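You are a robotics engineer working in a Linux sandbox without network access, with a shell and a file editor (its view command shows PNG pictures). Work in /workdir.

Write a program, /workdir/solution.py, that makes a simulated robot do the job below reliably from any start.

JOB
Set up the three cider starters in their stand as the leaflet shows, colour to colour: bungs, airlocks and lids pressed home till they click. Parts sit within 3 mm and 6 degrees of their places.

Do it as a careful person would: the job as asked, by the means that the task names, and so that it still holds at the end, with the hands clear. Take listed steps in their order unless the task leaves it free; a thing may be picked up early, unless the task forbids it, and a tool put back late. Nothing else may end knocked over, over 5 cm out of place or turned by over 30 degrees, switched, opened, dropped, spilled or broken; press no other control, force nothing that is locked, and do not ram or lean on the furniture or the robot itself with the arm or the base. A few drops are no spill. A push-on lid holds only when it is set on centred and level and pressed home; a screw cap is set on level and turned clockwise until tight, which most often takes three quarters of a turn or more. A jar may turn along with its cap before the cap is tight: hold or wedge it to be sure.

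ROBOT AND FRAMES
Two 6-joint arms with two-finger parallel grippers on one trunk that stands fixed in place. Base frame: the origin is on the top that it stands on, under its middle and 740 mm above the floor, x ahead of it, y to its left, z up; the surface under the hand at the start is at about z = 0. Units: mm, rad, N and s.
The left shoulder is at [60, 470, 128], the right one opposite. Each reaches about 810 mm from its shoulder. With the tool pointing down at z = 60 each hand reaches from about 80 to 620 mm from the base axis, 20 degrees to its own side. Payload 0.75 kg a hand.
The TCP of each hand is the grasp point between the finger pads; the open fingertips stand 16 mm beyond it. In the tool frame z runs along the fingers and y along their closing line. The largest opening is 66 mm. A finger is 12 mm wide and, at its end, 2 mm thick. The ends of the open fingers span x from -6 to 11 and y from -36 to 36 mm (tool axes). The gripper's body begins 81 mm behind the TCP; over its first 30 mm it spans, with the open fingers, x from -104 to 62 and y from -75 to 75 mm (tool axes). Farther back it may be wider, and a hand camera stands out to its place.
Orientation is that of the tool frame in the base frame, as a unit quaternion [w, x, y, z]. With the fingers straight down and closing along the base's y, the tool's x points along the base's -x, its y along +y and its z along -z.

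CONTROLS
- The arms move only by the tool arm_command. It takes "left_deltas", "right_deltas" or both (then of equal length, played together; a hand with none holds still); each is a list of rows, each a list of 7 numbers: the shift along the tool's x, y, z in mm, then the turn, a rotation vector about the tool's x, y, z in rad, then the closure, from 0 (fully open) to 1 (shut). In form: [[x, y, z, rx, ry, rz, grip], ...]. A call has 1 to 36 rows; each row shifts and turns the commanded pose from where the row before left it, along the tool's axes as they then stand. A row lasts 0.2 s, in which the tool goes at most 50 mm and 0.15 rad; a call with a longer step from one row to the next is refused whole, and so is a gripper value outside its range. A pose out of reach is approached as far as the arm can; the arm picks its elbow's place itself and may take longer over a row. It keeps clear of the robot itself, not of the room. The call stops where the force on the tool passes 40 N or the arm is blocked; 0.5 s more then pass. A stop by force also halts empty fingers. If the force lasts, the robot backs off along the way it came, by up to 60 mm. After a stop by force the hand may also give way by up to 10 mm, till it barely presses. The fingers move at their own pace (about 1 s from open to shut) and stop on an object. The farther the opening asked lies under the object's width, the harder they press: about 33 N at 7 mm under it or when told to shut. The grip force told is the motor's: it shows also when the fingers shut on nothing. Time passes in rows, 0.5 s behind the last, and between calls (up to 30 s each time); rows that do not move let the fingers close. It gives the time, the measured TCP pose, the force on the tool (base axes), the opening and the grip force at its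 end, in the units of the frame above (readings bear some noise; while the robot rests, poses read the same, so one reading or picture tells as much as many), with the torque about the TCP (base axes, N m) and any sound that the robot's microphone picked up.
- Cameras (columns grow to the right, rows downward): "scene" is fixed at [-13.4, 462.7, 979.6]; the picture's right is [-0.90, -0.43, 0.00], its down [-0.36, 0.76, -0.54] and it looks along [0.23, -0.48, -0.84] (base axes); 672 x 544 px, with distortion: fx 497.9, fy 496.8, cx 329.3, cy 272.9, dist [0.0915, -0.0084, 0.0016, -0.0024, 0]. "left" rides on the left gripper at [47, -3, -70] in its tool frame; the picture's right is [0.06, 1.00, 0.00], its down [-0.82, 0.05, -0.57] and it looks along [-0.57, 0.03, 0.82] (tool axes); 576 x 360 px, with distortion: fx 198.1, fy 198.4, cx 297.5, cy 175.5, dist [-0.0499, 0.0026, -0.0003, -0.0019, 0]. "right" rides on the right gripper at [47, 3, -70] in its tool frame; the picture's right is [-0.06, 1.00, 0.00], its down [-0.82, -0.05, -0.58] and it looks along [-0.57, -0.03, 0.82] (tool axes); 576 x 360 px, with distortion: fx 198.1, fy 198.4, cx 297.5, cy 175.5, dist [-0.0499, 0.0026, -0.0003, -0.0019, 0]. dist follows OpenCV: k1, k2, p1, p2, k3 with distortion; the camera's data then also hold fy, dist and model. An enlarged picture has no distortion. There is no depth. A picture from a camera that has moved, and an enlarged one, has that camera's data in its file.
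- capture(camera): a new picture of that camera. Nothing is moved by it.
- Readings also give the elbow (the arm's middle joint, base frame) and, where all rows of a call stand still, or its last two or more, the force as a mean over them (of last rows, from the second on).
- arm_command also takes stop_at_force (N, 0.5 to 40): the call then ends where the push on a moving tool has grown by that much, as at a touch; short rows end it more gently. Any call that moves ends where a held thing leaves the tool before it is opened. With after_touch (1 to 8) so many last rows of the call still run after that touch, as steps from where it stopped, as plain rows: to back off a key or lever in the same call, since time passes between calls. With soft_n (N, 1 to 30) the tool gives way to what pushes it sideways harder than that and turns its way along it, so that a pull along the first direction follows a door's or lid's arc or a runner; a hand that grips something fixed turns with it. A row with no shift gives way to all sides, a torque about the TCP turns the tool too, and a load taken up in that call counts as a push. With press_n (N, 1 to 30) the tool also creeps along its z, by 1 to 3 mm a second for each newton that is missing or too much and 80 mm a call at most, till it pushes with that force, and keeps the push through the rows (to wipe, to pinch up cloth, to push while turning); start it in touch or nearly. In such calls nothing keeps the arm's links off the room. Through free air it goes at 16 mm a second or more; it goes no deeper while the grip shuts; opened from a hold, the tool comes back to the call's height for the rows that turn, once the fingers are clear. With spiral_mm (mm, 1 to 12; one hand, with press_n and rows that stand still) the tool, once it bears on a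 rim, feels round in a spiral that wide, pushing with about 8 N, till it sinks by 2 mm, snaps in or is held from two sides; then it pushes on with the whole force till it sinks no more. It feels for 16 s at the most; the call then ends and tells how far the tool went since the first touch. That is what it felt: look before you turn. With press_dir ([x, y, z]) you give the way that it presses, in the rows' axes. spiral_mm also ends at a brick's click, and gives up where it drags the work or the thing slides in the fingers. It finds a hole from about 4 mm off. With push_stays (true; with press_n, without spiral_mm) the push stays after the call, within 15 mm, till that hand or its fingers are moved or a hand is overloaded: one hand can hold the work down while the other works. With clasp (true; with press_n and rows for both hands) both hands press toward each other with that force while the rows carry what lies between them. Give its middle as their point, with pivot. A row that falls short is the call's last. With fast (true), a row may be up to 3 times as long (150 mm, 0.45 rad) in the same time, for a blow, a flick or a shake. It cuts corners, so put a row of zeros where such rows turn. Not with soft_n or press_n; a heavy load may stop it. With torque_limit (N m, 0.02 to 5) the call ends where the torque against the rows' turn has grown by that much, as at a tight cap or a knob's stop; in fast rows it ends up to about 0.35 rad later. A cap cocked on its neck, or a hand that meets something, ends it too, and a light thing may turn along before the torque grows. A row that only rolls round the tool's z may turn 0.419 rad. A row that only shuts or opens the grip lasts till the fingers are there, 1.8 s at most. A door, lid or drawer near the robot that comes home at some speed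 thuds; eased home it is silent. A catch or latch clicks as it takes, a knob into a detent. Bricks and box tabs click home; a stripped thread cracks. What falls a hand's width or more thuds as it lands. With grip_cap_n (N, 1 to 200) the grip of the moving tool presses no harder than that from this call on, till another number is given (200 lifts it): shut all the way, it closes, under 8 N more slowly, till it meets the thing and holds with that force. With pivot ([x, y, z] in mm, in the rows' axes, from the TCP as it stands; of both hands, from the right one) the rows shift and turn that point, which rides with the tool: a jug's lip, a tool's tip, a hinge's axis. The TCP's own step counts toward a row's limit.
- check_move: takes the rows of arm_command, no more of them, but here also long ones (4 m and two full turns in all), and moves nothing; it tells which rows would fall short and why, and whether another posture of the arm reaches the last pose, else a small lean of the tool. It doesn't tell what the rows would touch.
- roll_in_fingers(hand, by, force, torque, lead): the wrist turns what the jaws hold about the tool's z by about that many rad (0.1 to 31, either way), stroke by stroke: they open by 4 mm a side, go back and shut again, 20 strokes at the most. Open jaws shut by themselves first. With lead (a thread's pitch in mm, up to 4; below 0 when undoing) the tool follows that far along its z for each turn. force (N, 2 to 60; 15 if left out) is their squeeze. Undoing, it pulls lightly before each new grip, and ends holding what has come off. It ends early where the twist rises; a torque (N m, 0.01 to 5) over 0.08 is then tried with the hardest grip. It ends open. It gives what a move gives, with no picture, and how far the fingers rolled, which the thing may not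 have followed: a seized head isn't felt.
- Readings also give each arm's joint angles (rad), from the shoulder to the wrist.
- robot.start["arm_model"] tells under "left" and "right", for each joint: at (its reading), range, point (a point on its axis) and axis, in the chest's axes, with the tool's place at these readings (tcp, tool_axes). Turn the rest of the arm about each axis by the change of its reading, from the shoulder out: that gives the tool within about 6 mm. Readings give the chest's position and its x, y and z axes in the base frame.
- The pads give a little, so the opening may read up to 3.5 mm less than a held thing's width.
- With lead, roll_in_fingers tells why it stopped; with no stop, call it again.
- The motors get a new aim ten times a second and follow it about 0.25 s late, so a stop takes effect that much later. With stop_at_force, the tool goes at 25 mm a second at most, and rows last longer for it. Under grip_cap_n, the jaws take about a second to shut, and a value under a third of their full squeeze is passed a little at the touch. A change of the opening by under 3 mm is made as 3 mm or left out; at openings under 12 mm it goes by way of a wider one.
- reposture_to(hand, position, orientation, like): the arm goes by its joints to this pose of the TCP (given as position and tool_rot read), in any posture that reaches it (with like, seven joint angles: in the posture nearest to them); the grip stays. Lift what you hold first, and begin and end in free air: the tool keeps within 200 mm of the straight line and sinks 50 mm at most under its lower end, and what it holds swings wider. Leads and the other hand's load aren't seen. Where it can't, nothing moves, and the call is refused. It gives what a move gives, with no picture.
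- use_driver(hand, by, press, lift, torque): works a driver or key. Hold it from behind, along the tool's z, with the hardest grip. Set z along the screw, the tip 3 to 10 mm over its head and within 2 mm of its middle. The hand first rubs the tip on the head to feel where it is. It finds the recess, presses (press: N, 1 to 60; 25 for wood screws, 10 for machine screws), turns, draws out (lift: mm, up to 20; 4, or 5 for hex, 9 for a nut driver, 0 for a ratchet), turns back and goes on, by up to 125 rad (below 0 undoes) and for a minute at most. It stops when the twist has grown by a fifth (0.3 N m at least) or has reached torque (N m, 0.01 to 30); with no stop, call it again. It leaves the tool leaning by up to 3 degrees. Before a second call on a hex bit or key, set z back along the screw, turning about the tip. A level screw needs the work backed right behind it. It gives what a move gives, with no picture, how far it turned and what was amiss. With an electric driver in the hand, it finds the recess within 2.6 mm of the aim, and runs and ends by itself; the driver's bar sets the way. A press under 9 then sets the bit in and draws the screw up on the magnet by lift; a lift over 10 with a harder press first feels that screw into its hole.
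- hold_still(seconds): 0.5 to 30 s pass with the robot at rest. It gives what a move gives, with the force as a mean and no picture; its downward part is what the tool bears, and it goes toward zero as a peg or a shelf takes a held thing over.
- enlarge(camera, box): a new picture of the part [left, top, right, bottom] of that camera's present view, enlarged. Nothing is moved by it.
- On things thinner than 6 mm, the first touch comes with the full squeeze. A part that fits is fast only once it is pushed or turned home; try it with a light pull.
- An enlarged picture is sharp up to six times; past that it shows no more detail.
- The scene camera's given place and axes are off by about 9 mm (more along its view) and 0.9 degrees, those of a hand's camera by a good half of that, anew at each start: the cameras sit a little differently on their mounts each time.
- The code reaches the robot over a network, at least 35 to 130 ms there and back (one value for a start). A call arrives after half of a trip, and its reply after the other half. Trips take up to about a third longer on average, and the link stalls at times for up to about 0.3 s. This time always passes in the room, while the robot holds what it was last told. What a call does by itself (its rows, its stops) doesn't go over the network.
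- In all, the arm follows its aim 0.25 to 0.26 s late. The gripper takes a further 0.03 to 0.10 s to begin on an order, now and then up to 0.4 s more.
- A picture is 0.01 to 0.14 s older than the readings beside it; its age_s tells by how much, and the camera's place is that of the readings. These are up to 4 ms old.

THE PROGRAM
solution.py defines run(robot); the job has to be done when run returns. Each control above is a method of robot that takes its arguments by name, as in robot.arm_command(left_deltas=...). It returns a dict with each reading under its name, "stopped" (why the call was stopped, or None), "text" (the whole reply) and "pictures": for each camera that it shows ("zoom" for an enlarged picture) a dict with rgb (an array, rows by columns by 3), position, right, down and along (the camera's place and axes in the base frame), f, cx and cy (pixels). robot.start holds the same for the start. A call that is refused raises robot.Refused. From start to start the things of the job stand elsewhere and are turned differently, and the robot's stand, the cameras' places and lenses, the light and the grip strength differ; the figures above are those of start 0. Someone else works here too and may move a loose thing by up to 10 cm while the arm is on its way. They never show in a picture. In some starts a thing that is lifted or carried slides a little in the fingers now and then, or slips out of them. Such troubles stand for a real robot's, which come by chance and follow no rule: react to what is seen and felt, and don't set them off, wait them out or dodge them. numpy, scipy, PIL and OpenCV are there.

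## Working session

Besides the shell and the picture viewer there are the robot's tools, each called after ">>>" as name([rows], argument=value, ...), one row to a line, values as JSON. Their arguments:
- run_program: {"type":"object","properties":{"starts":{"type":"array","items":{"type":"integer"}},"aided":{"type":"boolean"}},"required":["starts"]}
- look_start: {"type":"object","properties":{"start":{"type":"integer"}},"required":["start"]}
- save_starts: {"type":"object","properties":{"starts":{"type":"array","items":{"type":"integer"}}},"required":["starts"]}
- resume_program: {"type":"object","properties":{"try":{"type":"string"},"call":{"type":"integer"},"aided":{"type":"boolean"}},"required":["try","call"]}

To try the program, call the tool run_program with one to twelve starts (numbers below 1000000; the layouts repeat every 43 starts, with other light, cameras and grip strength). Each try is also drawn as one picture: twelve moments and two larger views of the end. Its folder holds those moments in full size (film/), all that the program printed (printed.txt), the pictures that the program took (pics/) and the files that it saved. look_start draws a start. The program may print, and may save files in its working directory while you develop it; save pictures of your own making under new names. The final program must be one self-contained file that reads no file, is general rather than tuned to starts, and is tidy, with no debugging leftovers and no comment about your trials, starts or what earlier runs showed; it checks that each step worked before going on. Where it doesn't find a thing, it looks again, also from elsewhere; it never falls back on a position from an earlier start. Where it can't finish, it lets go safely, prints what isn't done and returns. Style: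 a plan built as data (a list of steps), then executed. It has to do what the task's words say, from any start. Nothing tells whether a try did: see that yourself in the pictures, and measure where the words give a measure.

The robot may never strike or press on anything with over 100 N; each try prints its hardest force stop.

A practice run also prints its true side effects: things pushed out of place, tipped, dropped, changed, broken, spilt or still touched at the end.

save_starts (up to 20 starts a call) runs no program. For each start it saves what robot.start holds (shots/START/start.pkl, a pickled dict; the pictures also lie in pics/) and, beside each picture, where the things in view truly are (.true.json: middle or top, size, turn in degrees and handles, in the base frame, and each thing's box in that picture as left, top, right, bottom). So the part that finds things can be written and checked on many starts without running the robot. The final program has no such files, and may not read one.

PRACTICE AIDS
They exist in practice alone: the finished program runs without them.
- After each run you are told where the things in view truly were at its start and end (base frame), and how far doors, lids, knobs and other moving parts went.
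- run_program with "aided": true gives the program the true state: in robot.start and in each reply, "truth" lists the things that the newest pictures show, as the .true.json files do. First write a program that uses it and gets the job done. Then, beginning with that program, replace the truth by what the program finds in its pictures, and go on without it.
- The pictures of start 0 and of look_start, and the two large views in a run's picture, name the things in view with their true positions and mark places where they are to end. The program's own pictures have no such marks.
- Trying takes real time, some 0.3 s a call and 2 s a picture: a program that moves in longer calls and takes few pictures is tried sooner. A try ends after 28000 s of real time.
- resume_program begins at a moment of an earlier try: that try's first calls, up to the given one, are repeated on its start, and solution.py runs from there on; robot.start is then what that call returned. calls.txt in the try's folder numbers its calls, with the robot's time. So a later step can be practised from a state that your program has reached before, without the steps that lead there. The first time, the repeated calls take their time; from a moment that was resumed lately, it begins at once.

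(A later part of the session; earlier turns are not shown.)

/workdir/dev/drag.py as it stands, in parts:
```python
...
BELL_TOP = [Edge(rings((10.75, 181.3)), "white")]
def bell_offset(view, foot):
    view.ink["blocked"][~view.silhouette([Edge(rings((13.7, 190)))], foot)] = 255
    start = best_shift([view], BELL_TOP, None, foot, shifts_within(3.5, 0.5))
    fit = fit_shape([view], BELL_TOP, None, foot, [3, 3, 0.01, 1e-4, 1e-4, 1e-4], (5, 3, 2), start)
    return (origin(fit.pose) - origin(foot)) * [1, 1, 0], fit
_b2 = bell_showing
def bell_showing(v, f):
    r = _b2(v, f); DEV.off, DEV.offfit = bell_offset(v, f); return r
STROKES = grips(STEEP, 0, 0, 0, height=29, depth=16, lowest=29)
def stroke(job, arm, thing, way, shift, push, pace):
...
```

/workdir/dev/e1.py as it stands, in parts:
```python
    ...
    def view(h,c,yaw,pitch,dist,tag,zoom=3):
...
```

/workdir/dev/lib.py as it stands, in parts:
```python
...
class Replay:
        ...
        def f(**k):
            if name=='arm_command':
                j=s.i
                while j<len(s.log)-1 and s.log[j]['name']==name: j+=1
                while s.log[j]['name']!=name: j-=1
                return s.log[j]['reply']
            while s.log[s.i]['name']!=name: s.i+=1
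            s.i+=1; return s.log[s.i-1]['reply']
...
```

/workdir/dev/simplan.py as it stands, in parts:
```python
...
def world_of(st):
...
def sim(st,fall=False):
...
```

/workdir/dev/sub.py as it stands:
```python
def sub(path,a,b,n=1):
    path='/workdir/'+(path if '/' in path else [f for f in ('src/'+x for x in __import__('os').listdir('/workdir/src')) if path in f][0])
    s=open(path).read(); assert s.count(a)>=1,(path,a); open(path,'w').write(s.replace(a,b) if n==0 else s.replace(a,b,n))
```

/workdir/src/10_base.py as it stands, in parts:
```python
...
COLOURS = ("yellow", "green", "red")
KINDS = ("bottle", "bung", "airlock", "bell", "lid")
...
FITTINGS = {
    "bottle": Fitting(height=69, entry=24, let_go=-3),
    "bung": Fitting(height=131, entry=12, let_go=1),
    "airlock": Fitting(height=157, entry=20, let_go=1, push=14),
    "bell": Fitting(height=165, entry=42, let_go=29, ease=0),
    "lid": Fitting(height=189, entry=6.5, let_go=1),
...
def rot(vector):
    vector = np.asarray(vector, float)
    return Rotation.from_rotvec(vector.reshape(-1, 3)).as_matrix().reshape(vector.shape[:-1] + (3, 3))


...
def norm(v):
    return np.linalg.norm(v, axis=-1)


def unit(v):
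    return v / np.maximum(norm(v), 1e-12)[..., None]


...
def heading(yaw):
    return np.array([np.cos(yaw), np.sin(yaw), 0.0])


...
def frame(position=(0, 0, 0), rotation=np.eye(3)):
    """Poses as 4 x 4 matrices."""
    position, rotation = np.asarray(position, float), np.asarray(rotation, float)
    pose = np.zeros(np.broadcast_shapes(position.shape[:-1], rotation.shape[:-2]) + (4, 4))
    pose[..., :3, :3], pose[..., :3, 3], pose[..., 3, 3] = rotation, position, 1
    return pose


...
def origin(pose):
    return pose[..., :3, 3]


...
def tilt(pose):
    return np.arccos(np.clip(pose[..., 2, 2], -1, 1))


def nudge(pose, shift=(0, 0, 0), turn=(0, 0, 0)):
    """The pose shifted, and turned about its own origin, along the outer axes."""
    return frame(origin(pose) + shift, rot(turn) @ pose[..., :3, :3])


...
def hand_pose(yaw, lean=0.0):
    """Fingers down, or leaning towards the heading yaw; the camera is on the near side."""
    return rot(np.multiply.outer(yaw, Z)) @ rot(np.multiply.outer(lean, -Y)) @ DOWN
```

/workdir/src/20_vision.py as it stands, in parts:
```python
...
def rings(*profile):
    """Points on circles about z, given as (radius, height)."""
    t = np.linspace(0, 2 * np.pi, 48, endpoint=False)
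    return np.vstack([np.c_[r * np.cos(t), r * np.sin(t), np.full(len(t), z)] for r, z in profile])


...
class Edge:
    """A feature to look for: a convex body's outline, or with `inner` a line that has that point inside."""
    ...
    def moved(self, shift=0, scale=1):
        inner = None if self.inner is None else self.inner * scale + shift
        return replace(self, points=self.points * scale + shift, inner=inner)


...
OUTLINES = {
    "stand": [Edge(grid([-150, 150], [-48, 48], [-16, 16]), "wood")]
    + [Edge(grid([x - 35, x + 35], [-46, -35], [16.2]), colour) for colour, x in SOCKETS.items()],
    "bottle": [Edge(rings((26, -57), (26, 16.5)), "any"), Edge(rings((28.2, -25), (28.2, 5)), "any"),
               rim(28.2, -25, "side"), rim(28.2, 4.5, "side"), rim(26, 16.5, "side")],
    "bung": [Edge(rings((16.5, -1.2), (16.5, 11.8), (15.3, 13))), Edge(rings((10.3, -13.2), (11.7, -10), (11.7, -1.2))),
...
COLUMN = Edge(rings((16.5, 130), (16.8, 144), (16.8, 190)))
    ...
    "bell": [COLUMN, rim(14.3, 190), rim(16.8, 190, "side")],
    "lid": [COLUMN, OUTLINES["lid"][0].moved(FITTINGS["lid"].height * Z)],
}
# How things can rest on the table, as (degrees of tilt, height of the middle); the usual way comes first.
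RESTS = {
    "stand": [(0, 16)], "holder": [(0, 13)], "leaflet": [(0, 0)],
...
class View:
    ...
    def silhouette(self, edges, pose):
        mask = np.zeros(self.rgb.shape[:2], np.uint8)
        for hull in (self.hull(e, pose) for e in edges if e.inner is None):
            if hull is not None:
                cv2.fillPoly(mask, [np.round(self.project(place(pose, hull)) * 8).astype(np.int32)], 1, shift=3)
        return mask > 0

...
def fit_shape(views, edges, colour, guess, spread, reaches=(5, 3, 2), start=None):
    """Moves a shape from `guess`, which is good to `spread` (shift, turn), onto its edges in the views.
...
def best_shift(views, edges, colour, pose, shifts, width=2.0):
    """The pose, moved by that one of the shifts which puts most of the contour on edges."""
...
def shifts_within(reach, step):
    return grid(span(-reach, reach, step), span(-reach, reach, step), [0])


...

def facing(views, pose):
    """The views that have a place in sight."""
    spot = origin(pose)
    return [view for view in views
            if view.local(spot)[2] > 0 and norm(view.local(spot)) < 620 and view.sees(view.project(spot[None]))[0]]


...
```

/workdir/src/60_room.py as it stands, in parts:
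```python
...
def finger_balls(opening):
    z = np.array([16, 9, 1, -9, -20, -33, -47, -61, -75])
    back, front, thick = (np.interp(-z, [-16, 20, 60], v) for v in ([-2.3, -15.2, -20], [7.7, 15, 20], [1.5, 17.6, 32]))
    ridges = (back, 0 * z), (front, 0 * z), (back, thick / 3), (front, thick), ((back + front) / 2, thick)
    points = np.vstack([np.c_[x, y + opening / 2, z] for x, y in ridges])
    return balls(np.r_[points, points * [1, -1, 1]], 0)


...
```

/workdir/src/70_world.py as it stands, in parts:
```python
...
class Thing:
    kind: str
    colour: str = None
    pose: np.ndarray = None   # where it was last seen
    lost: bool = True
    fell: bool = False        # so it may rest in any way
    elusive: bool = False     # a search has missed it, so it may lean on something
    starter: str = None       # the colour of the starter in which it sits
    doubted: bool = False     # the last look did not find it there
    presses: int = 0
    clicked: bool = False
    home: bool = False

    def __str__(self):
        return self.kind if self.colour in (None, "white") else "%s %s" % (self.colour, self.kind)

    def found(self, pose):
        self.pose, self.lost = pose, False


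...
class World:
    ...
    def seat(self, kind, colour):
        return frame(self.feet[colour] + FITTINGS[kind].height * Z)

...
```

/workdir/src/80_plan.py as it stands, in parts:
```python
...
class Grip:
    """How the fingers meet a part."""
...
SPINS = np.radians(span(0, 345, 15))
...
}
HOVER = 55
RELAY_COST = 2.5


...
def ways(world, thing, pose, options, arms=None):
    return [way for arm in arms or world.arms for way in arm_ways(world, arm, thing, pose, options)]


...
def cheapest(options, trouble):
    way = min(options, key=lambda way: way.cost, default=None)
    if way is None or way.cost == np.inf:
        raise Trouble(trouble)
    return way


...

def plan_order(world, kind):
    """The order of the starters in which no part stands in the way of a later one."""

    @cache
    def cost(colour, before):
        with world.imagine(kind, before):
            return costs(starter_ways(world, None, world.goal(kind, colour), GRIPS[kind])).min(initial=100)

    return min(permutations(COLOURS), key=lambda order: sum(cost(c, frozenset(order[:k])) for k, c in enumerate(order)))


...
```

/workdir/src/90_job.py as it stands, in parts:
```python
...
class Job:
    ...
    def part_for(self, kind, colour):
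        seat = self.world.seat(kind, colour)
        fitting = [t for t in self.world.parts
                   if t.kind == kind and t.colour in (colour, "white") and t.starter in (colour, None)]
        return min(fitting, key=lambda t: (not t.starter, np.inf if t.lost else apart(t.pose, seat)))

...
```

```bash
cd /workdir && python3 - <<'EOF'
exec(open('/workdir/dev/sub.py').read())
sub('vision','''    "lid": [COLUMN, OUTLINES["lid"][0].moved(FITTINGS["lid"].height * Z)],
}
''','''    "lid": [COLUMN, OUTLINES["lid"][0].moved(FITTINGS["lid"].height * Z)],
}
BELL_TOP = [Edge(rings((10.75, 181.3)), "white")]
''')
sub('vision','''def facing(views, pose):''','''def bell_offset(view, foot):
    """The shift from the middle of a starter's cup to its bell; None if too little of the bell shows."""
    view.ink["blocked"][~view.silhouette([Edge(rings((13.7, 190)))], foot)] = 255
    start = best_shift([view], BELL_TOP, None, foot, shifts_within(3.5, 0.5))
    fit = fit_shape([view], BELL_TOP, None, foot, [3, 3, 0.01, 1e-4, 1e-4, 1e-4], (5, 3, 2), start)
    return (origin(fit.pose) - origin(foot)) * [1, 1, 0] if fit.support > 0.7 and fit.in_sight > 0.4 else None


def facing(views, pose):''')
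sub('world','''    presses: int = 0
''','''    offset: np.ndarray = None  # of a bell from the middle of its cup
    presses: int = 0
''')
sub('plan','''HOVER = 55
''','''HOVER = 55
CUP_DEPTH = 8      # from a cup's rim down to the top of its bell
''')
sub('plan','''def plan_order(world, kind):''','''def plan_stroke(world, bell):
    """The best way to hold the shut fingers over a cup, so that they can come down on the outer side of its bell."""
    turns = np.vstack([hand_pose(SPINS, np.radians(lean)) @ rot(roll * Z)
                       for lean in (4, 12, 20, 28, 36, -4, -12, -20) for roll in (0, np.pi / 2, -np.pi / 2)])
    tips, behind = (finger_balls(0)[k::9, :3] @ np.swapaxes(turns, 1, 2) for k in (0, 1))
    heights = tips[..., 2:] - tips[..., 2:].min(1, keepdims=True)
    shifts = 8 * unit(bell.offset) - np.average(tips, 1, np.repeat(heights < 0.05, 3, 2))
    at_rim = tips + (behind - tips) * (CUP_DEPTH - heights) / (behind - tips)[..., 2:]
    inside = norm((np.hstack([tips, at_rim]) + shifts[:, None])[..., :2]).max(1) < 13.5
    grip = Grip(frame(shifts + (21 + CUP_DEPTH) * Z, turns)[inside], 0, 0, 0, 0.5, 0)
    return cheapest(ways(world, bell, bell.pose, [grip]), "no way to get at the %s" % bell)


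def plan_order(world, kind):''')
EOF
cat dev/simplan.py
```

```text
exec(open('/workdir/dev/lib.py').read())
import json,os
def layout(st):
    s=pickle.load(open(f'/workdir/shots/{st}/start.pkl','rb')); T={}
    def add(things):
        for k,c,t in truth_list(dict(truth=things)): T.setdefault((k,c,tuple(t['centre'][:2]) if k=='bell' else 0),t)
    for f in glob.glob(f'/workdir/shots/{st}/pics/*.true.json'): add(json.load(open(f))['things'])
    return s,T
def world_of(st):
    s,T=layout(st); job=Job(FakeRobot(s)); w=job.world; w.walls=np.array([690,620,-570.])
    for (k,c,_),t in T.items():
        pose=frame(t['centre'],rot(np.radians(t['yaw'])*Z)@rot(np.radians(t['tilt'])*Y))
        if k=='stand': w.move_stand(pose)
        elif k=='holder': w.holder.found(pose)
        elif k=='leaflet':
            yaw=wrap(np.radians(t['yaw'])*2)/2; yaw=yaw if abs(yaw)<.8 else wrap(2*(yaw+np.pi/2))/2
            w.leaflet.found(frame(np.array(t['centre'])*[1,1,0]-46*heading(yaw),rot(yaw*Z)))
        else: w.missing(k,c).found(pose)
    W=pickle.load(open('/workdir/cache/rooms.pk','rb')).get(st%43)
    if W:
        w.walls=np.array(W[0])
        if w.holder.lost: w.holder.found(frame(W[1]+[13],rot(np.pi/2*Z)))
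        if w.leaflet.lost: w.leaflet.found(frame(W[2]+[0]))
    for a in w.arms: a.q=w.station(a,*w.PARK)
    return job,w
def sim(st,fall=False):
    job,w=world_of(st); out=[]; t0=time.time(); miss=[str(t) for t in w.parts if t.pose is None]; wp=[]; rng=np.random.default_rng(st)
    def go(a,q):
        o=w.other(a); pk=w.station(o,*w.PARK)
        if abs(o.q-pk).max()>.1: wp.append(len(route(w,o,pk))); o.q=pk
        wp.append(len(route(w,a,q))); a.q=q
    def move(t,c,direct):
        txt=''; goal=w.goal(t.kind,c)
        for leg in range(5):
            way=plan_pick(w,t,goal,direct); a=way.arm; a.grip=way.grip; a.opening=way.grip.opening; go(a,way.above); a.hold(t,inverse(way.hand)); a.opening=way.grip.width
            put=plan_put(w,a,goal,direct); txt+='%s%d(%.0f,%.0f)'%(a.name[0].upper(),way.grip.lean,way.cost,put.cost); go(a,put.above); a.held=None; a.opening=way.grip.opening
            t.pose=put.pose
            if put.pose is goal or not direct and not hemmed_in(w,t): return txt
            txt+='>'
        return txt+'LOOP'
    for t,c in zip(w.parts,COLOURS*5):
        if not fall and t.kind!='bottle' and t.pose is not None and hemmed_in(w,t): out.append('  ASIDE %s %s %s %s'%(t,origin(t.pose),move(t,c,False),origin(t.pose)))
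    for kind in KINDS:
        line=[]
        for n,c in enumerate(plan_order(w,kind)):
            t=job.part_for(kind,c); txt=c[0]+':'
            try:
              if fall and n==0 and t.pose is not None:
                for _ in range(50):
                    P=rest_poses(RESTS[kind][1:][rng.integers(len(RESTS[kind])-1):][:1],36); p=nudge(P[rng.integers(len(P))],origin(t.pose)*[1,1,0]+np.r_[rng.uniform(-60,60,2),0])
                    if w.room_for(place(p,surface(kind))[None],0,[t])[0]>2: break
                t.pose=p; t.fell=True; txt+='[%.0f]'%np.degrees(tilt(p))
              txt+='?' if t.pose is None else '' if fall and n else move(t,c,True)
              t.starter=c; t.pose=w.seat(kind,c); t.lost=False
              if kind in PRESSES and not fall:
                way=plan_press(w,t); txt+='p%s%d(%.0f)'%(way.arm.name[0],way.grip.lean,way.cost); way.arm.opening=way.grip.opening; go(way.arm,way.above)
            except Trouble as e:
                txt+=' FAIL %s %s'%(e,None if t.pose is None else origin(t.pose)); t.starter=c; t.pose=w.seat(kind,c)
                for a in w.arms: a.held=None; a.q=w.station(a,*w.PARK)
            if not (fall and n): line.append(txt)
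        out.append(('%s '%kind if fall else '  %-8s'%kind)+'  '.join(line))
    return 'start %d stand %s %.0fs waypoints max %d %s\n'%(st,origin(w.stand.pose)[:2],time.time()-t0,max(wp),miss)+(' | ' if fall else '\n').join(out)
def one(st): return sim(st,'FALL' in os.environ)
if __name__=='__main__':
    from multiprocessing import Pool
    with Pool(2) as p:
        for r in p.imap(one,[int(a) for a in sys.argv[1:]]): print(r,flush=True)
```

```bash
cd /workdir && python3 - <<'EOF'
exec(open('/workdir/dev/sub.py').read())
sub('plan','''    grip = Grip(frame(shifts + (21 + CUP_DEPTH) * Z, turns)[inside], 0, 0, 0, 0.5, 0)
    return cheapest(ways(world, bell, bell.pose, [grip]), "no way to get at the %s" % bell)
''','''    grip = Grip(frame(shifts + 17 * Z, turns)[inside], lean=0, cost=0, width=0, opening=0.5, squeeze=0)
    over_rim = nudge(bell.pose, (CUP_DEPTH + 6) * Z)
    return cheapest(ways(world, bell, over_rim, [grip]), "no way to get at the %s" % bell)
''')
EOF
cat > /tmp/s1.py <<'EOF'
exec(open('/workdir/dev/simplan.py').read().split("def sim(")[0])
def one(st):
    job,w=world_of(st); out=[]
    for kind in KINDS[:4]:
        for c in COLOURS:
            t=job.part_for(kind,c); t.starter=c; t.pose=w.seat(kind,c); t.lost=False
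    for t in w.parts:
        if t.kind=='bell':
            s=''
            for a in range(0,360,45):
                t.offset=2.6*heading(np.radians(a+7))
                try:
                    way=plan_stroke(w,t); s+=' %s%2.0f(%.0f)'%(way.arm.name[0],180-np.degrees(tilt(way.hand)),way.cost)
                except Trouble: s+='   --- '
            out.append('%2d %-12s'%(st,origin(t.pose)[:2].round(0))+s)
    return '\n'.join(out)
from multiprocessing import Pool
with Pool(2) as p:
    for r in p.imap(one,range(20)): print(r,flush=True)
EOF
export OMP_NUM_THREADS=1 OPENBLAS_NUM_THREADS=1; time python3 /tmp/s1.py
```

```text
 0 [ 308. -125.] r 4(1) r 4(1) r 4(1) r 4(1) r 4(1) r 4(1) r 4(1) r 4(1)
 0 [ 219. -159.] r 4(1) r 4(1) r 4(1) r 4(1) r 4(1) r 4(1) r 4(1) r 4(1)
 0 [ 131. -193.] r12(1) r 4(1) r 4(1) r12(1) r 4(1) r 4(1) r 4(1) r 4(1)
 1 [423.  83.]  l20(4) l20(2) l20(2) l12(2) l12(3) l20(4) l20(4) l20(4)
 1 [446.  -9.]    ---    ---    ---    ---    ---    ---    ---    --- 
 1 [400. 175.]  l 4(1) l 4(1) l 4(1) l 4(1) l 4(1) l 4(1) l 4(1) l 4(1)
 2 [306.  87.]  l 4(1) l 4(1) l 4(1) l 4(1) l 4(1) l 4(1) l 4(1) l 4(1)
 2 [116.  83.]  l 4(1) l 4(1) l 4(1) l 4(1) l 4(1) l 4(1) l 4(1) l 4(1)
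 2 [211.  85.]  l 4(1) l 4(1) l 4(1) l 4(1) l 4(1) l 4(1) l 4(1) l 4(1)
 3 [387. 223.]  l 4(1) l 4(1) l 4(1) l 4(1) l 4(1) l 4(1) l 4(1) l 4(1)
 3 [387. 128.]  l12(1) l 4(1) l 4(1) l 4(1) l 4(1) l 4(1) l12(2) l12(3)
 3 [387.  33.]  l20(4) l20(5) l20(2) l12(5) l20(7) l20(4) l20(4) l20(4)
 4 [377. 191.]  l 4(1) l 4(1) l 4(1) l 4(1) l 4(1) l 4(1) l 4(1) l 4(1)
 4 [390. 285.]  l 4(1) l 4(1) l 4(1) l 4(1) l 4(1) l 4(1) l 4(1) l 4(1)
 4 [364.  96.]  l12(2) l12(1) l12(1) l12(1) l12(1) l12(1) l12(2) l12(3)
 5 [379. 181.]  l 4(1) l 4(1) l 4(1) l 4(1) l 4(1) l 4(1) l 4(1) l 4(1)
 5 [379.  86.]  l20(2) l12(1) l12(1) l12(1) l12(2) l12(2) l12(3) l12(3)
 5 [379.  -9.]  r20(5) r20(5) r20(5) r20(3) r20(3) l20(8)   ---  r20(5)
 6 [424.  12.]    ---    ---    ---    ---    ---    ---    ---    --- 
 6 [329.  17.]  l20(2) l12(3) l20(2) l12(2) l12(3) l20(4) l20(4) l20(4)
 6 [234.  22.]  l12(1) l12(1) l12(1) l12(1) l12(1) l12(2) r12(2) l20(2)
 7 [365. 134.]  l 4(1) l 4(1) l 4(1) l 4(1) l 4(1) l 4(1) l 4(1) l 4(1)
 7 [371. -56.]  r20(4) r12(3) r20(4) r20(2) r20(2) r12(2) r12(2) r12(2)
 7 [368.  39.]  l20(3) l12(3) l20(2) l12(2) l12(3) l20(4) l20(4) l20(4)
 8 [258. -81.]  r 4(1) r 4(1) r 4(1) r 4(1) r 4(1) r 4(1) r 4(1) r 4(1)
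 8 [260.  14.]  l12(2) l12(1) l12(1) l12(1) l12(1) r12(2) r12(2) r12(2)
 8 [262. 109.]  l 4(1) l 4(1) l 4(1) l 4(1) l 4(1) l 4(1) l 4(1) l 4(1)
 9 [368. 266.]  l 4(1) l 4(1) l 4(1) l 4(1) l 4(1) l 4(1) l 4(1) l 4(1)
 9 [362.  76.]  l20(2) l12(1) l12(1) l12(1) l12(1) l12(2) l12(3) l12(3)
 9 [365. 171.]  l 4(1) l 4(1) l 4(1) l 4(1) l 4(1) l 4(1) l 4(1) l 4(1)
10 [308.  65.]  l12(1) l 4(1) l 4(1) l 4(1) l 4(1) l12(1) l12(2) l12(3)
10 [213.  67.]  l 4(1) l 4(1) l 4(1) l 4(1) l 4(1) l 4(1) l 4(1) l 4(1)
10 [403.  63.]  l20(4) l20(3) l20(2) l12(2) l12(3) l20(4) l20(4) l20(4)
11 [384. 245.]  l 4(1) l 4(1) l 4(1) l 4(1) l 4(1) l 4(1) l 4(1) l 4(1)
11 [384.  55.]  l20(3) l12(2) l20(2) l12(2) l12(2) l12(4) l20(4) l20(4)
11 [384. 150.]  l 4(1) l 4(1) l 4(1) l 4(1) l 4(1) l 4(1) l 4(1) l 4(2)
12 [406.  50.]  l20(4) l20(3) l20(2) l12(4) l12(6) l20(4) l20(4) l20(4)
12 [416. 144.]  l12(2) l12(1) l12(1) l12(1) l12(1) l12(1) l12(2) l12(3)
12 [396. -45.]  r20(4) r20(4) r20(4) r20(2) r20(2) r12(4) r12(4) r20(4)
13 [155. 142.]  l 4(1) l 4(1) l 4(1) l 4(1) l 4(1) l 4(1) l 4(1) l 4(1)
13 [341. 106.]  l 4(1) l 4(1) l 4(1) l 4(1) l 4(1) l 4(1) l12(1) l 4(2)
13 [248. 124.]  l 4(1) l 4(1) l 4(1) l 4(1) l 4(1) l 4(1) l 4(1) l 4(1)
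14 [384.  45.]  l20(4) l12(3) l20(2) l12(3) l12(3) l20(4) l20(4) l20(4)
14 [ 384. -145.] r 4(1) r 4(2) r 4(1) r 4(1) r 4(1) r 4(1) r 4(1) r 4(1)
14 [384. -50.]  r20(4) r20(4) r20(4) r20(2) r20(2) r12(2) r12(2) r12(3)
15 [446. 185.]  l12(2) l12(1) l 4(1) l12(1) l 4(1) l12(1) l12(2) l12(3)
15 [405.  99.]  l20(2) l12(2) l12(1) l12(1) l12(2) l12(2) l12(3) l12(3)
15 [363.  14.]  l20(4) l20(5) l20(3) l12(5) r20(4) l20(4) l20(4) l20(4)
16 [384. 245.]  l 4(1) l 4(1) l 4(1) l 4(1) l 4(1) l 4(1) l 4(1) l 4(1)
16 [384.  55.]  l20(3) l12(2) l20(2) l12(2) l12(2) l12(4) l20(4) l20(4)
16 [384. 150.]  l 4(1) l 4(1) l 4(1) l 4(1) l 4(1) l 4(1) l 4(1) l 4(2)
17 [397. -94.]  r12(3) r12(3) r20(2) r12(2) r12(1) r12(1) r12(2) r12(2)
17 [417.  95.]  l20(3) l12(2) l20(2) l12(1) l12(2) l12(2) l20(4) l12(3)
17 [407.   1.]    ---    ---    ---    ---    ---    ---    ---    --- 
18 [218. 132.]  l 4(1) l 4(1) l 4(1) l 4(1) l 4(1) l 4(1) l 4(1) l 4(1)
18 [313. 120.]  l 4(1) l 4(1) l 4(1) l 4(1) l 4(1) l 4(1) l 4(1) l 4(1)
18 [124. 144.]  l 4(1) l 4(1) l 4(1) l 4(1) l 4(1) l 4(1) l 4(1) l 4(1)
19 [427. 128.]  l20(2) l12(2) l12(1) l12(1) l12(1) l12(2) l12(3) l12(3)
19 [407. 221.]  l 4(1) l 4(1) l 4(1) l 4(1) l 4(1) l 4(1) l 4(1) l 4(1)
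19 [447.  35.]    ---    ---    ---    ---    ---    ---    ---    --- 
real	0m10.037s
user	0m17.883s
sys	0m0.260s
```

```bash
cd /workdir && ls && wc -l src/*.py && cat build.sh && cat src/90_job.py
```

```text
build.sh
cache
dev
old
pics
runs
shots
solution.py
src
start0
   139 src/10_base.py
   516 src/20_vision.py
    65 src/30_kin.py
   240 src/40_arm.py
    74 src/50_calib.py
    67 src/60_room.py
   357 src/70_world.py
   279 src/80_plan.py
   418 src/90_job.py
  2155 total
#!/bin/bash
# ./build.sh -> final; ./build.sh dev/x.py -> with dev recorder and x.py
cd /workdir; if [ $# -gt 0 ]; then cat src/*.py dev/rec.py "$@" > solution.py; else cat src/*.py > solution.py; fi
python3 -m py_compile solution.py && rm -rf __pycache__


# --------------------------------------------------------------------- job

class Job:
    """The skills that carry out the steps."""

    # How well a pose is known before a look (shift, turn).
    ON_TABLE = np.r_[4, 4, 0.5, 0.005, 0.005, 0.1]
    PROPPED = np.r_[8, 8, 12, 0.3, 0.3, 0.3]
    IN_SOCKET = np.r_[3, 3, 0.6, 0.002, 0.002, 0.002]
    IN_HAND = np.r_[1, 0.7, 1, 0.015, 0.03, 0.015]
    SLID = np.r_[4, 1, 4, 0.03, 0.15, 0.03]
    # Where a part that does not go in is tried next, from its place.
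    PECKS = [0 * X, 0 * X] + [heading(k * 2 * np.pi / 3) for k in range(3)]
    # The size at which parts show between the fingers.
    HELD_SCALES = {"bottle": 1, "bung": [1, 0.945, 1], "airlock": 0.99, "bell": 0.99, "lid": 0.99}
    # Parts that look much the same the other way round.
    REVERSED = {"airlock": frame(20 * Z, DOWN), "bell": frame(0 * Z, DOWN), "lid": frame(0 * Z, DOWN)}
    TRIES = 6
    PRESS_TRIES = 3

    def __init__(self, robot):
        self.world = World(robot)
        self.heading_for = None, None

    # Moving about

    def travel(self, arm, goal):
        self.heading_for = arm, goal
        self.park(self.world.other(arm))
        arm.carry(route(self.world, arm, goal))

    def park(self, arm):
        goal = self.world.station(arm, *World.PARK)
        if abs(arm.q - goal).max() > 0.1:
            arm.follow(route(self.world, arm, goal))

    def let_go(self, arm, opening):
        """Opens the fingers and lifts them clear.  Fingers that open against something are first drawn out of it."""
        arm.relax()
        arm.set_opening(opening)
        for _ in range(2):
            if arm.opening < opening - 2.5:
                arm.set_opening(arm.opening - 3, 10)
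                arm.go([nudge(arm.pose, 8 * Z)])
                arm.set_opening(opening)
        arm.held = None
        arm.rise()

    # Looking

    def see_table(self, arm):
        """Checks that the small parts around the hand are where they were."""
        moved = self.world.notice_moves(self.hide_tall(arm, arm.look()))
        if moved:
            raise Trouble("the %s has been moved" % moved[0])

    def hide_tall(self, arm, view, but=None):
        """Masks the held part in a view, and all starters but one."""
        for thing in self.world.parts:
            if thing.starter not in (None, but) or thing is arm.held:
                view.block(bodies(thing.kind), thing.pose if thing.starter else arm.pose @ arm.in_hand)
        return view

    @contextmanager
    def past_load(self, arm, points, enough, stride, starter=None):
        """Meanwhile holds the hand a little aside, if its load hides too many of the points."""
        path = [arm.q]
        if arm.held:
            path.extend(lookout(self.world, arm, self.hide_tall(arm, arm.look(), starter), points, enough, stride))
        arm.carry(path[1:])
        yield
        arm.carry(path[-2::-1])

    def fit_part(self, view, thing, guess, reach):
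        """Fits a loose part.  One that fell may also lean on something, or lie on top of it."""
        edges = close_up(thing.kind, guess)
        start = best_shift([view], edges, thing.colour, guess, shifts_within(reach, 1), 3)
        fit = level = fit_shape([view], edges, thing.colour, guess, self.ON_TABLE, (8, 5, 3, 2), start)
        for turn in (0, -0.3, 0.3, -0.6, 0.6) if thing.fell and level.support < 0.85 else ():
            guess = propped(thing.kind, level.pose, turn, origin(view.pose))
            other = fit_shape([view], edges, thing.colour, guess, self.PROPPED, (12, 8, 5, 3, 2))
            if other.support > max(fit.support, level.support + 0.15) and -4 < underside(thing.kind, other.pose) < 36:
                fit = other
        return fit

    def see_part(self, arm, thing, reach):
        """Measures a loose part that should lie within reach of its known place."""
        view = arm.zoom(place(thing.pose, surface(thing.kind)))
        fit = self.fit_part(view, thing, thing.pose, reach)
        if thing.kind in self.REVERSED and (thing.fell or fit.support < 0.8):
            other = self.fit_part(view, thing, thing.pose @ self.REVERSED[thing.kind], reach)
            if other.support > 0.7 and other.merit > 1.2 * fit.merit:
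                thing.pose = other.pose
                raise Trouble("the %s is the other way round" % thing)
        if fit.support < {"bottle": 0.42, "lid": 0.5}.get(thing.kind, 0.65) or fit.in_sight < 0.4:
            thing.lost = True
            raise Trouble("the %s is not where it was" % thing)
        thing.pose = fit.pose

    def see_held(self, arm):
        """Measures how the part sits in the hand.  Gives how far it has slid, in mm."""
        thing, before = arm.held, arm.in_hand
        if not arm.grips():
            raise Trouble("the %s has slipped out of the fingers" % thing)
        edges = [edge.moved(scale=self.HELD_SCALES[thing.kind]) for edge in close_up(thing.kind, thing.pose)]
        sure = 0.6 if thing.kind == "bottle" else 0.8
        view = arm.zoom(place(arm.pose @ before, surface(thing.kind)))
        view.pose = arm.camera_in_hand()
        start = best_shift([view], edges, thing.colour, before, grid(span(-3, 3, 0.5), span(-2, 2, 0.5), [0]), 3)
        fit = fit_shape([view], edges, thing.colour, before, self.IN_HAND, (8, 5, 3, 2), start)
        needed = max(fit.support + 0.2, sure - 0.02)
        by_body = arm.grip.width > 50    # then too little of a bottle shows to tell a large slide
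        for turn in span(-0.9, 0.9, 0.15) if fit.support < sure and not by_body else ():
            guess = nudge(before, turn=turn * Y)
            guess = best_shift([view], edges, thing.colour, guess, grid(span(-14, 14, 1), [0], span(-14, 14, 2)), 3)
            other = fit_shape([view], edges, thing.colour, guess, self.SLID, (8, 5, 3, 2))
            if other.support > max(fit.support, needed) and other.in_sight > 0.4:
                fit = other
        if fit.support > sure - 0.15:
            arm.hold(thing, fit.pose)
        arm.astray = fit.support <= sure - 0.15 or norm(axis(arm.in_hand) - arm.grip.hands[0, 2, :3]) > 0.35
        thing.fell |= arm.astray
        return max(norm(origin(arm.in_hand) - origin(before)), 40 * norm(axis(arm.in_hand) - axis(before)))

    def see_stand(self, arm):
        world, edges = self.world, CLOSE_UPS["stand"]
        contour = np.vstack([points for _, points, *_ in arm.wide.contour(edges, None, world.stand.pose)])
        with self.past_load(arm, place(world.stand.pose, contour), 0.14, 30):
            view = self.hide_tall(arm, arm.look())
        start = best_shift([view], edges, None, world.stand.pose, shifts_within(6, 1))
        fit = fit_shape([view], edges, None, world.stand.pose, [4, 4, 0.5, 0.002, 0.002, 0.03], (4, 3, 2), start)
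        if fit.in_sight < 0.1:
            raise Trouble("the stand is out of sight")
        if fit.support < 0.4:
            world.stand.lost = True
            raise Trouble("the stand is not where it was")
        world.move_stand(fit.pose)

    def see_starter(self, arm, colour):
        """Measures where a starter's top is, and checks that its topmost part is there."""
        world = self.world
        top = world.starter(colour)[-1]
        foot, edges = frame(world.feet[colour]), STARTERS[top.kind]
        points = place(foot, np.vstack([edge.points for edge in edges]))
        with self.past_load(arm, place(foot, rings((14, points[:, 2].max()))), 0.25, 12, colour):
            view = arm.zoom(points, lenient=False)
            if arm.held:
                view.block(bodies(arm.held.kind), arm.pose @ arm.in_hand)
        start = best_shift([view], edges, colour, foot, shifts_within(7, 0.7), 3)
        fit = fit_shape([view], edges, colour, frame(origin(foot) * [1, 1, 0]), self.IN_SOCKET, (8, 5, 3, 2), start)
        checks_bell = top.kind in ("bell", "lid") and not top.home
        white = bell_showing(view, fit.pose) if checks_bell else 0
        if fit.in_sight < 0.15 or white is None:
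            raise Trouble("the %s is out of sight" % top)
        if fit.support < 0.45 or checks_bell and (white > 0.4) != (top.kind == "bell"):
            if top.doubted and not top.home:
                top.starter, top.clicked, top.lost, top.fell = None, False, True, True
                top.pose = resting(top.kind, top.pose)
            else:
                world.stand.lost = fit.support < 0.45
            top.doubted = not top.doubted
            raise Trouble("the %s does not sit as it should" % top)
        top.doubted = False
        world.move_starter(colour, origin(fit.pose))

    def spot_part(self, arm, view, thing):
        """Looks closely at whatever in a view could be a lost part, resting in any way."""
        for leaning, pixel in product((False, True)[:1 + thing.elusive], self.world.suspects(view, thing)):
            guesses = likely_rests(view, thing.kind, thing.colour, pixel, leaning)
            close = arm.zoom(np.vstack([place(guess, surface(thing.kind)) for guess in guesses]))
            fit = max((self.fit_part(close, thing, guess, 3) for guess in guesses), key=lambda fit: fit.merit)
            sure = fit.support > 0.8
            if thing.kind == "bottle":
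                band = banded(close, fit.pose, thing.colour)
                alone = sum(t.lost and t.kind == "bottle" for t in self.world.parts) == 1
                sure = fit.support > 0.55 and (alone if band is None else band)
            if sure and fit.in_sight > 0.6 and not self.world.taken(thing.kind, fit.pose):
                thing.found(fit.pose)
                thing.fell |= abs(np.degrees(tilt(fit.pose)) - RESTS[thing.kind][0][0]) > 8
                return

    def search(self, thing):
        """Looks for a lost thing from one place after another."""
        world, views = self.world, []
        for arm, q in world.lookouts(thing):
            with suppress(Trouble):
                self.travel(arm, q)
                views.append(arm.look())
                if thing in world.fixtures:
                    world.find_fixture(views, thing)
                else:
                    self.spot_part(arm, views[-1], thing)
            if not thing.lost:
                break
        else:
            thing.fell = thing.elusive = True
            raise Trouble("the %s is nowhere to be seen" % thing)
        for other in world.pushed_away(thing) if thing.fell else ():
            other.lost = other.fell = True
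            with suppress(Trouble):
                self.search(other)

    # Handling

    def pick(self, thing, colour, direct):
        way = plan_pick(self.world, thing, self.world.goal(thing.kind, colour), direct)
        arm = way.arm
        arm.grip = way.grip
        arm.set_opening(way.grip.opening)
        self.travel(arm, way.above)
        self.see_table(arm)
        self.see_part(arm, thing, 8)
        arm.descend(thing.pose @ way.hand, (28,))
        arm.wait()
        self.see_part(arm, thing, 3)
        arm.descend(thing.pose @ way.hand, (10, 0))
        arm.set_opening(0, way.grip.squeeze)
        arm.wait()
        if not arm.grips():
            raise Trouble("the fingers missed the %s" % thing)
        planned = inverse(way.hand)
        arm.hold(thing, nudge(planned, gap(planned, inverse(arm.pose) @ thing.pose)[:3] * [1, 0, 1]))
        arm.rise()
        self.see_held(arm)

    def put(self, arm, colour, direct):
        """Takes the held part into its starter, or to the table on its way there (no colour: just sets it down)."""
        thing, goal = arm.held, self.world.goal(arm.held.kind, colour) if colour else None
        way = plan_put(self.world, arm, goal, direct and not arm.astray)
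        self.travel(arm, way.above)
        if way.pose is goal:
            arm.look()
        else:
            self.see_table(arm)
        if self.see_held(arm) > 4 or arm.astray and way.pose is goal:
            raise Trouble("the %s slid in the fingers" % thing)
        if way.pose is goal:
            self.insert(arm, colour)
        else:
            arm.descend(arm.aim(way.pose), (25, 12, 6))
            arm.lower(arm.aim(way.pose), -4, 1.0)
            thing.found(resting(thing.kind, arm.pose @ arm.in_hand))
            self.let_go(arm, arm.grip.opening)

    def insert(self, arm, colour):
        world, thing, fitting = self.world, arm.held, FITTINGS[arm.held.kind]
        leaning = tilt(arm.in_hand) < np.radians(148)
        sight = fitting.entry + 7 if leaning else fitting.let_go + HOVER
        for again, peck in enumerate(self.PECKS):
            if leaning or again:
                arm.descend(arm.aim(world.seat(thing.kind, colour)), (sight + 10, sight))
                arm.wait()
            if thing.kind == "bottle":
                self.see_stand(arm)
            else:
                self.see_starter(arm, colour)
            hand = nudge(arm.aim(world.seat(thing.kind, colour)), peck)
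            arm.descend(hand, [fitting.entry + h for h in (20, 9, 3) if fitting.entry + h < sight - 3])
            arm.lower(hand, fitting.let_go, fitting.ease)
            if thing.kind in ("bung", "lid"):
                self.see_held(arm)
            pose = inverse(world.seat(thing.kind, colour)) @ arm.pose @ arm.in_hand
            if pose[2, 3] < (fitting.entry + fitting.let_go) / 2 and tilt(pose) < 0.17:
                break
            arm.relax()
            arm.glide(nudge(hand, (fitting.entry + 15) * Z), 0.4)
            arm.wait()
            self.see_held(arm)
            if arm.astray:
                raise Trouble("the %s turned in the fingers" % thing)
        else:
            raise Trouble("the %s does not go in" % thing)
        thing.starter, thing.pose, thing.presses = colour, world.seat(thing.kind, colour), 0
        if fitting.push:
            arm.push_home(hand, fitting.push)
        self.let_go(arm, arm.grip.width + 6 if thing.kind == "bell" else arm.grip.opening)
        if not self.needs_press(thing):
            self.see_starter(arm, colour)
            thing.home = True

    def needs_press(self, thing):
        thing.clicked |= any(arm.clicked for arm in self.world.arms)
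        return thing.kind in PRESSES and not thing.clicked and thing.presses < self.PRESS_TRIES

    def finish(self, thing):
        """Checks a part that sits in its starter, and presses it home if it needs that."""
        way = plan_press(self.world, thing)
        arm = way.arm
        arm.grip = way.grip
        arm.set_opening(way.grip.opening)
        self.travel(arm, way.above)
        if not (thing.doubted and self.needs_press(thing)):
            self.see_starter(arm, thing.starter)
        if self.needs_press(thing):
            hand = thing.pose @ way.hand
            arm.descend(hand, (22, 10, 1 if way.grip.squeeze else 7))
            if way.grip.squeeze:
                arm.set_opening(0, way.grip.squeeze)
            arm.push_home(hand, np.inf)
            thing.presses += 1
            self.let_go(arm, way.grip.opening)
            self.see_starter(arm, thing.starter)
            if self.needs_press(thing):
                raise Trouble("the %s does not click" % thing)
        thing.home = True

    # Getting over mishaps

    def recover(self, arm):
        """Finds out what a hand still holds, and takes it up into the clear."""
        arm.wait()
        if arm.held and (arm.held.starter or not arm.grips()):
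            self.world.drop(arm)
        if not arm.held and arm.closure == 1:
            self.let_go(arm, arm.grip.opening)
        elif self.world.travel_room(arm, arm.q[None])[0] < 15:
            arm.rise()

    def attempt(self, skill, *arguments):
        try:
            skill(*arguments)
        except (Trouble, ValueError, LookupError, TypeError, cv2.error) as trouble:
            print("Trouble:", trouble)
            self.world.mishaps.append(self.heading_for)
            for arm in self.world.arms:
                with suppress(Trouble):
                    self.recover(arm)

    def advance(self, thing, colour, direct):
        """Does the next thing that brings a part nearer to its place, whatever state it is in."""
        world = self.world
        holder = next((arm for arm in world.arms if arm.held), None)
        if holder:
            self.put(holder, None if world.stand.lost else colour, direct and not world.stand.lost)
        elif world.stand.lost or thing.lost:
            self.search(world.stand if world.stand.lost else thing)
        elif thing.starter:
            self.finish(thing)
        else:
            self.pick(thing, colour, direct)

    def work(self, thing, done, colour=None, direct=False):
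        """Works on one thing until it is done or has failed too often, and ends with empty hands."""
        world = self.world
        world.mishaps = []
        for arm in world.arms:
            arm.clicked = False
        for _ in range(5 * self.TRIES):
            if len(world.mishaps) >= self.TRIES or not any(arm.held for arm in world.arms) and done():
                break
            self.attempt(self.advance, thing, colour, direct)
        for arm in world.arms:
            for skill in [self.set_down] * self.TRIES + [self.let_down] * 2:
                if arm.held:
                    self.attempt(skill, arm)

    def set_down(self, arm):
        self.put(arm, None, False)

    def let_down(self, arm):
        """Lowers the held part onto whatever is below it."""
        floor = nudge(arm.pose, -arm.pose[2, 3] * Z)
        for _ in range(4):
            arm.lower(floor, 0, 1.0)
        self.world.drop(arm)
        self.let_go(arm, arm.grip.opening)

    # The steps of the plan; each tells whether the next may follow

    def survey(self):
        """Calibrates the arms and finds everything."""
        world = self.world
        self.attempt(world.first_survey)
        self.work(world.stand, lambda: not world.stand.lost)
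        for thing in world.fixtures + world.parts:
            if thing.lost and not world.stand.lost:
                self.attempt(self.search, thing)
        return not world.stand.lost

    def make_room(self):
        """Moves those small parts to the free table that the starters would hem in."""
        for thing, colour in zip(self.world.parts, COLOURS * len(KINDS)):
            if thing.kind != "bottle" and not thing.lost:
                self.work(thing, lambda: not thing.lost and not hemmed_in(self.world, thing), colour)
        return True

    def part_for(self, kind, colour):
        seat = self.world.seat(kind, colour)
        fitting = [t for t in self.world.parts
                   if t.kind == kind and t.colour in (colour, "white") and t.starter in (colour, None)]
        return min(fitting, key=lambda t: (not t.starter, np.inf if t.lost else apart(t.pose, seat)))

    def fit_all(self, kind):
        """Brings the three parts of a kind home; one that fails is tried again after the others."""
        for colour in plan_order(self.world, kind) * 3:
            thing = self.part_for(kind, colour)
            self.work(thing, lambda: thing.home, colour, True)
        return all(thing.home for thing in self.world.parts if thing.kind == kind)

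    def withdraw(self):
        for arm in self.world.arms * 3:
            self.attempt(self.park, arm)

    def report(self):
        undone = ["%s (%s)" % (t, "no click heard" if t.home else "not fitted") for t in self.world.parts
                  if not t.home or t.kind in PRESSES and not t.clicked]
        print("Not done: " + ", ".join(undone) if undone else "All three starters are set up.")


def run(robot):
    job = Job(robot)
    for step, *details in PLAN:
        if not getattr(job, step)(*details):
            break
    job.withdraw()
    job.report()
```

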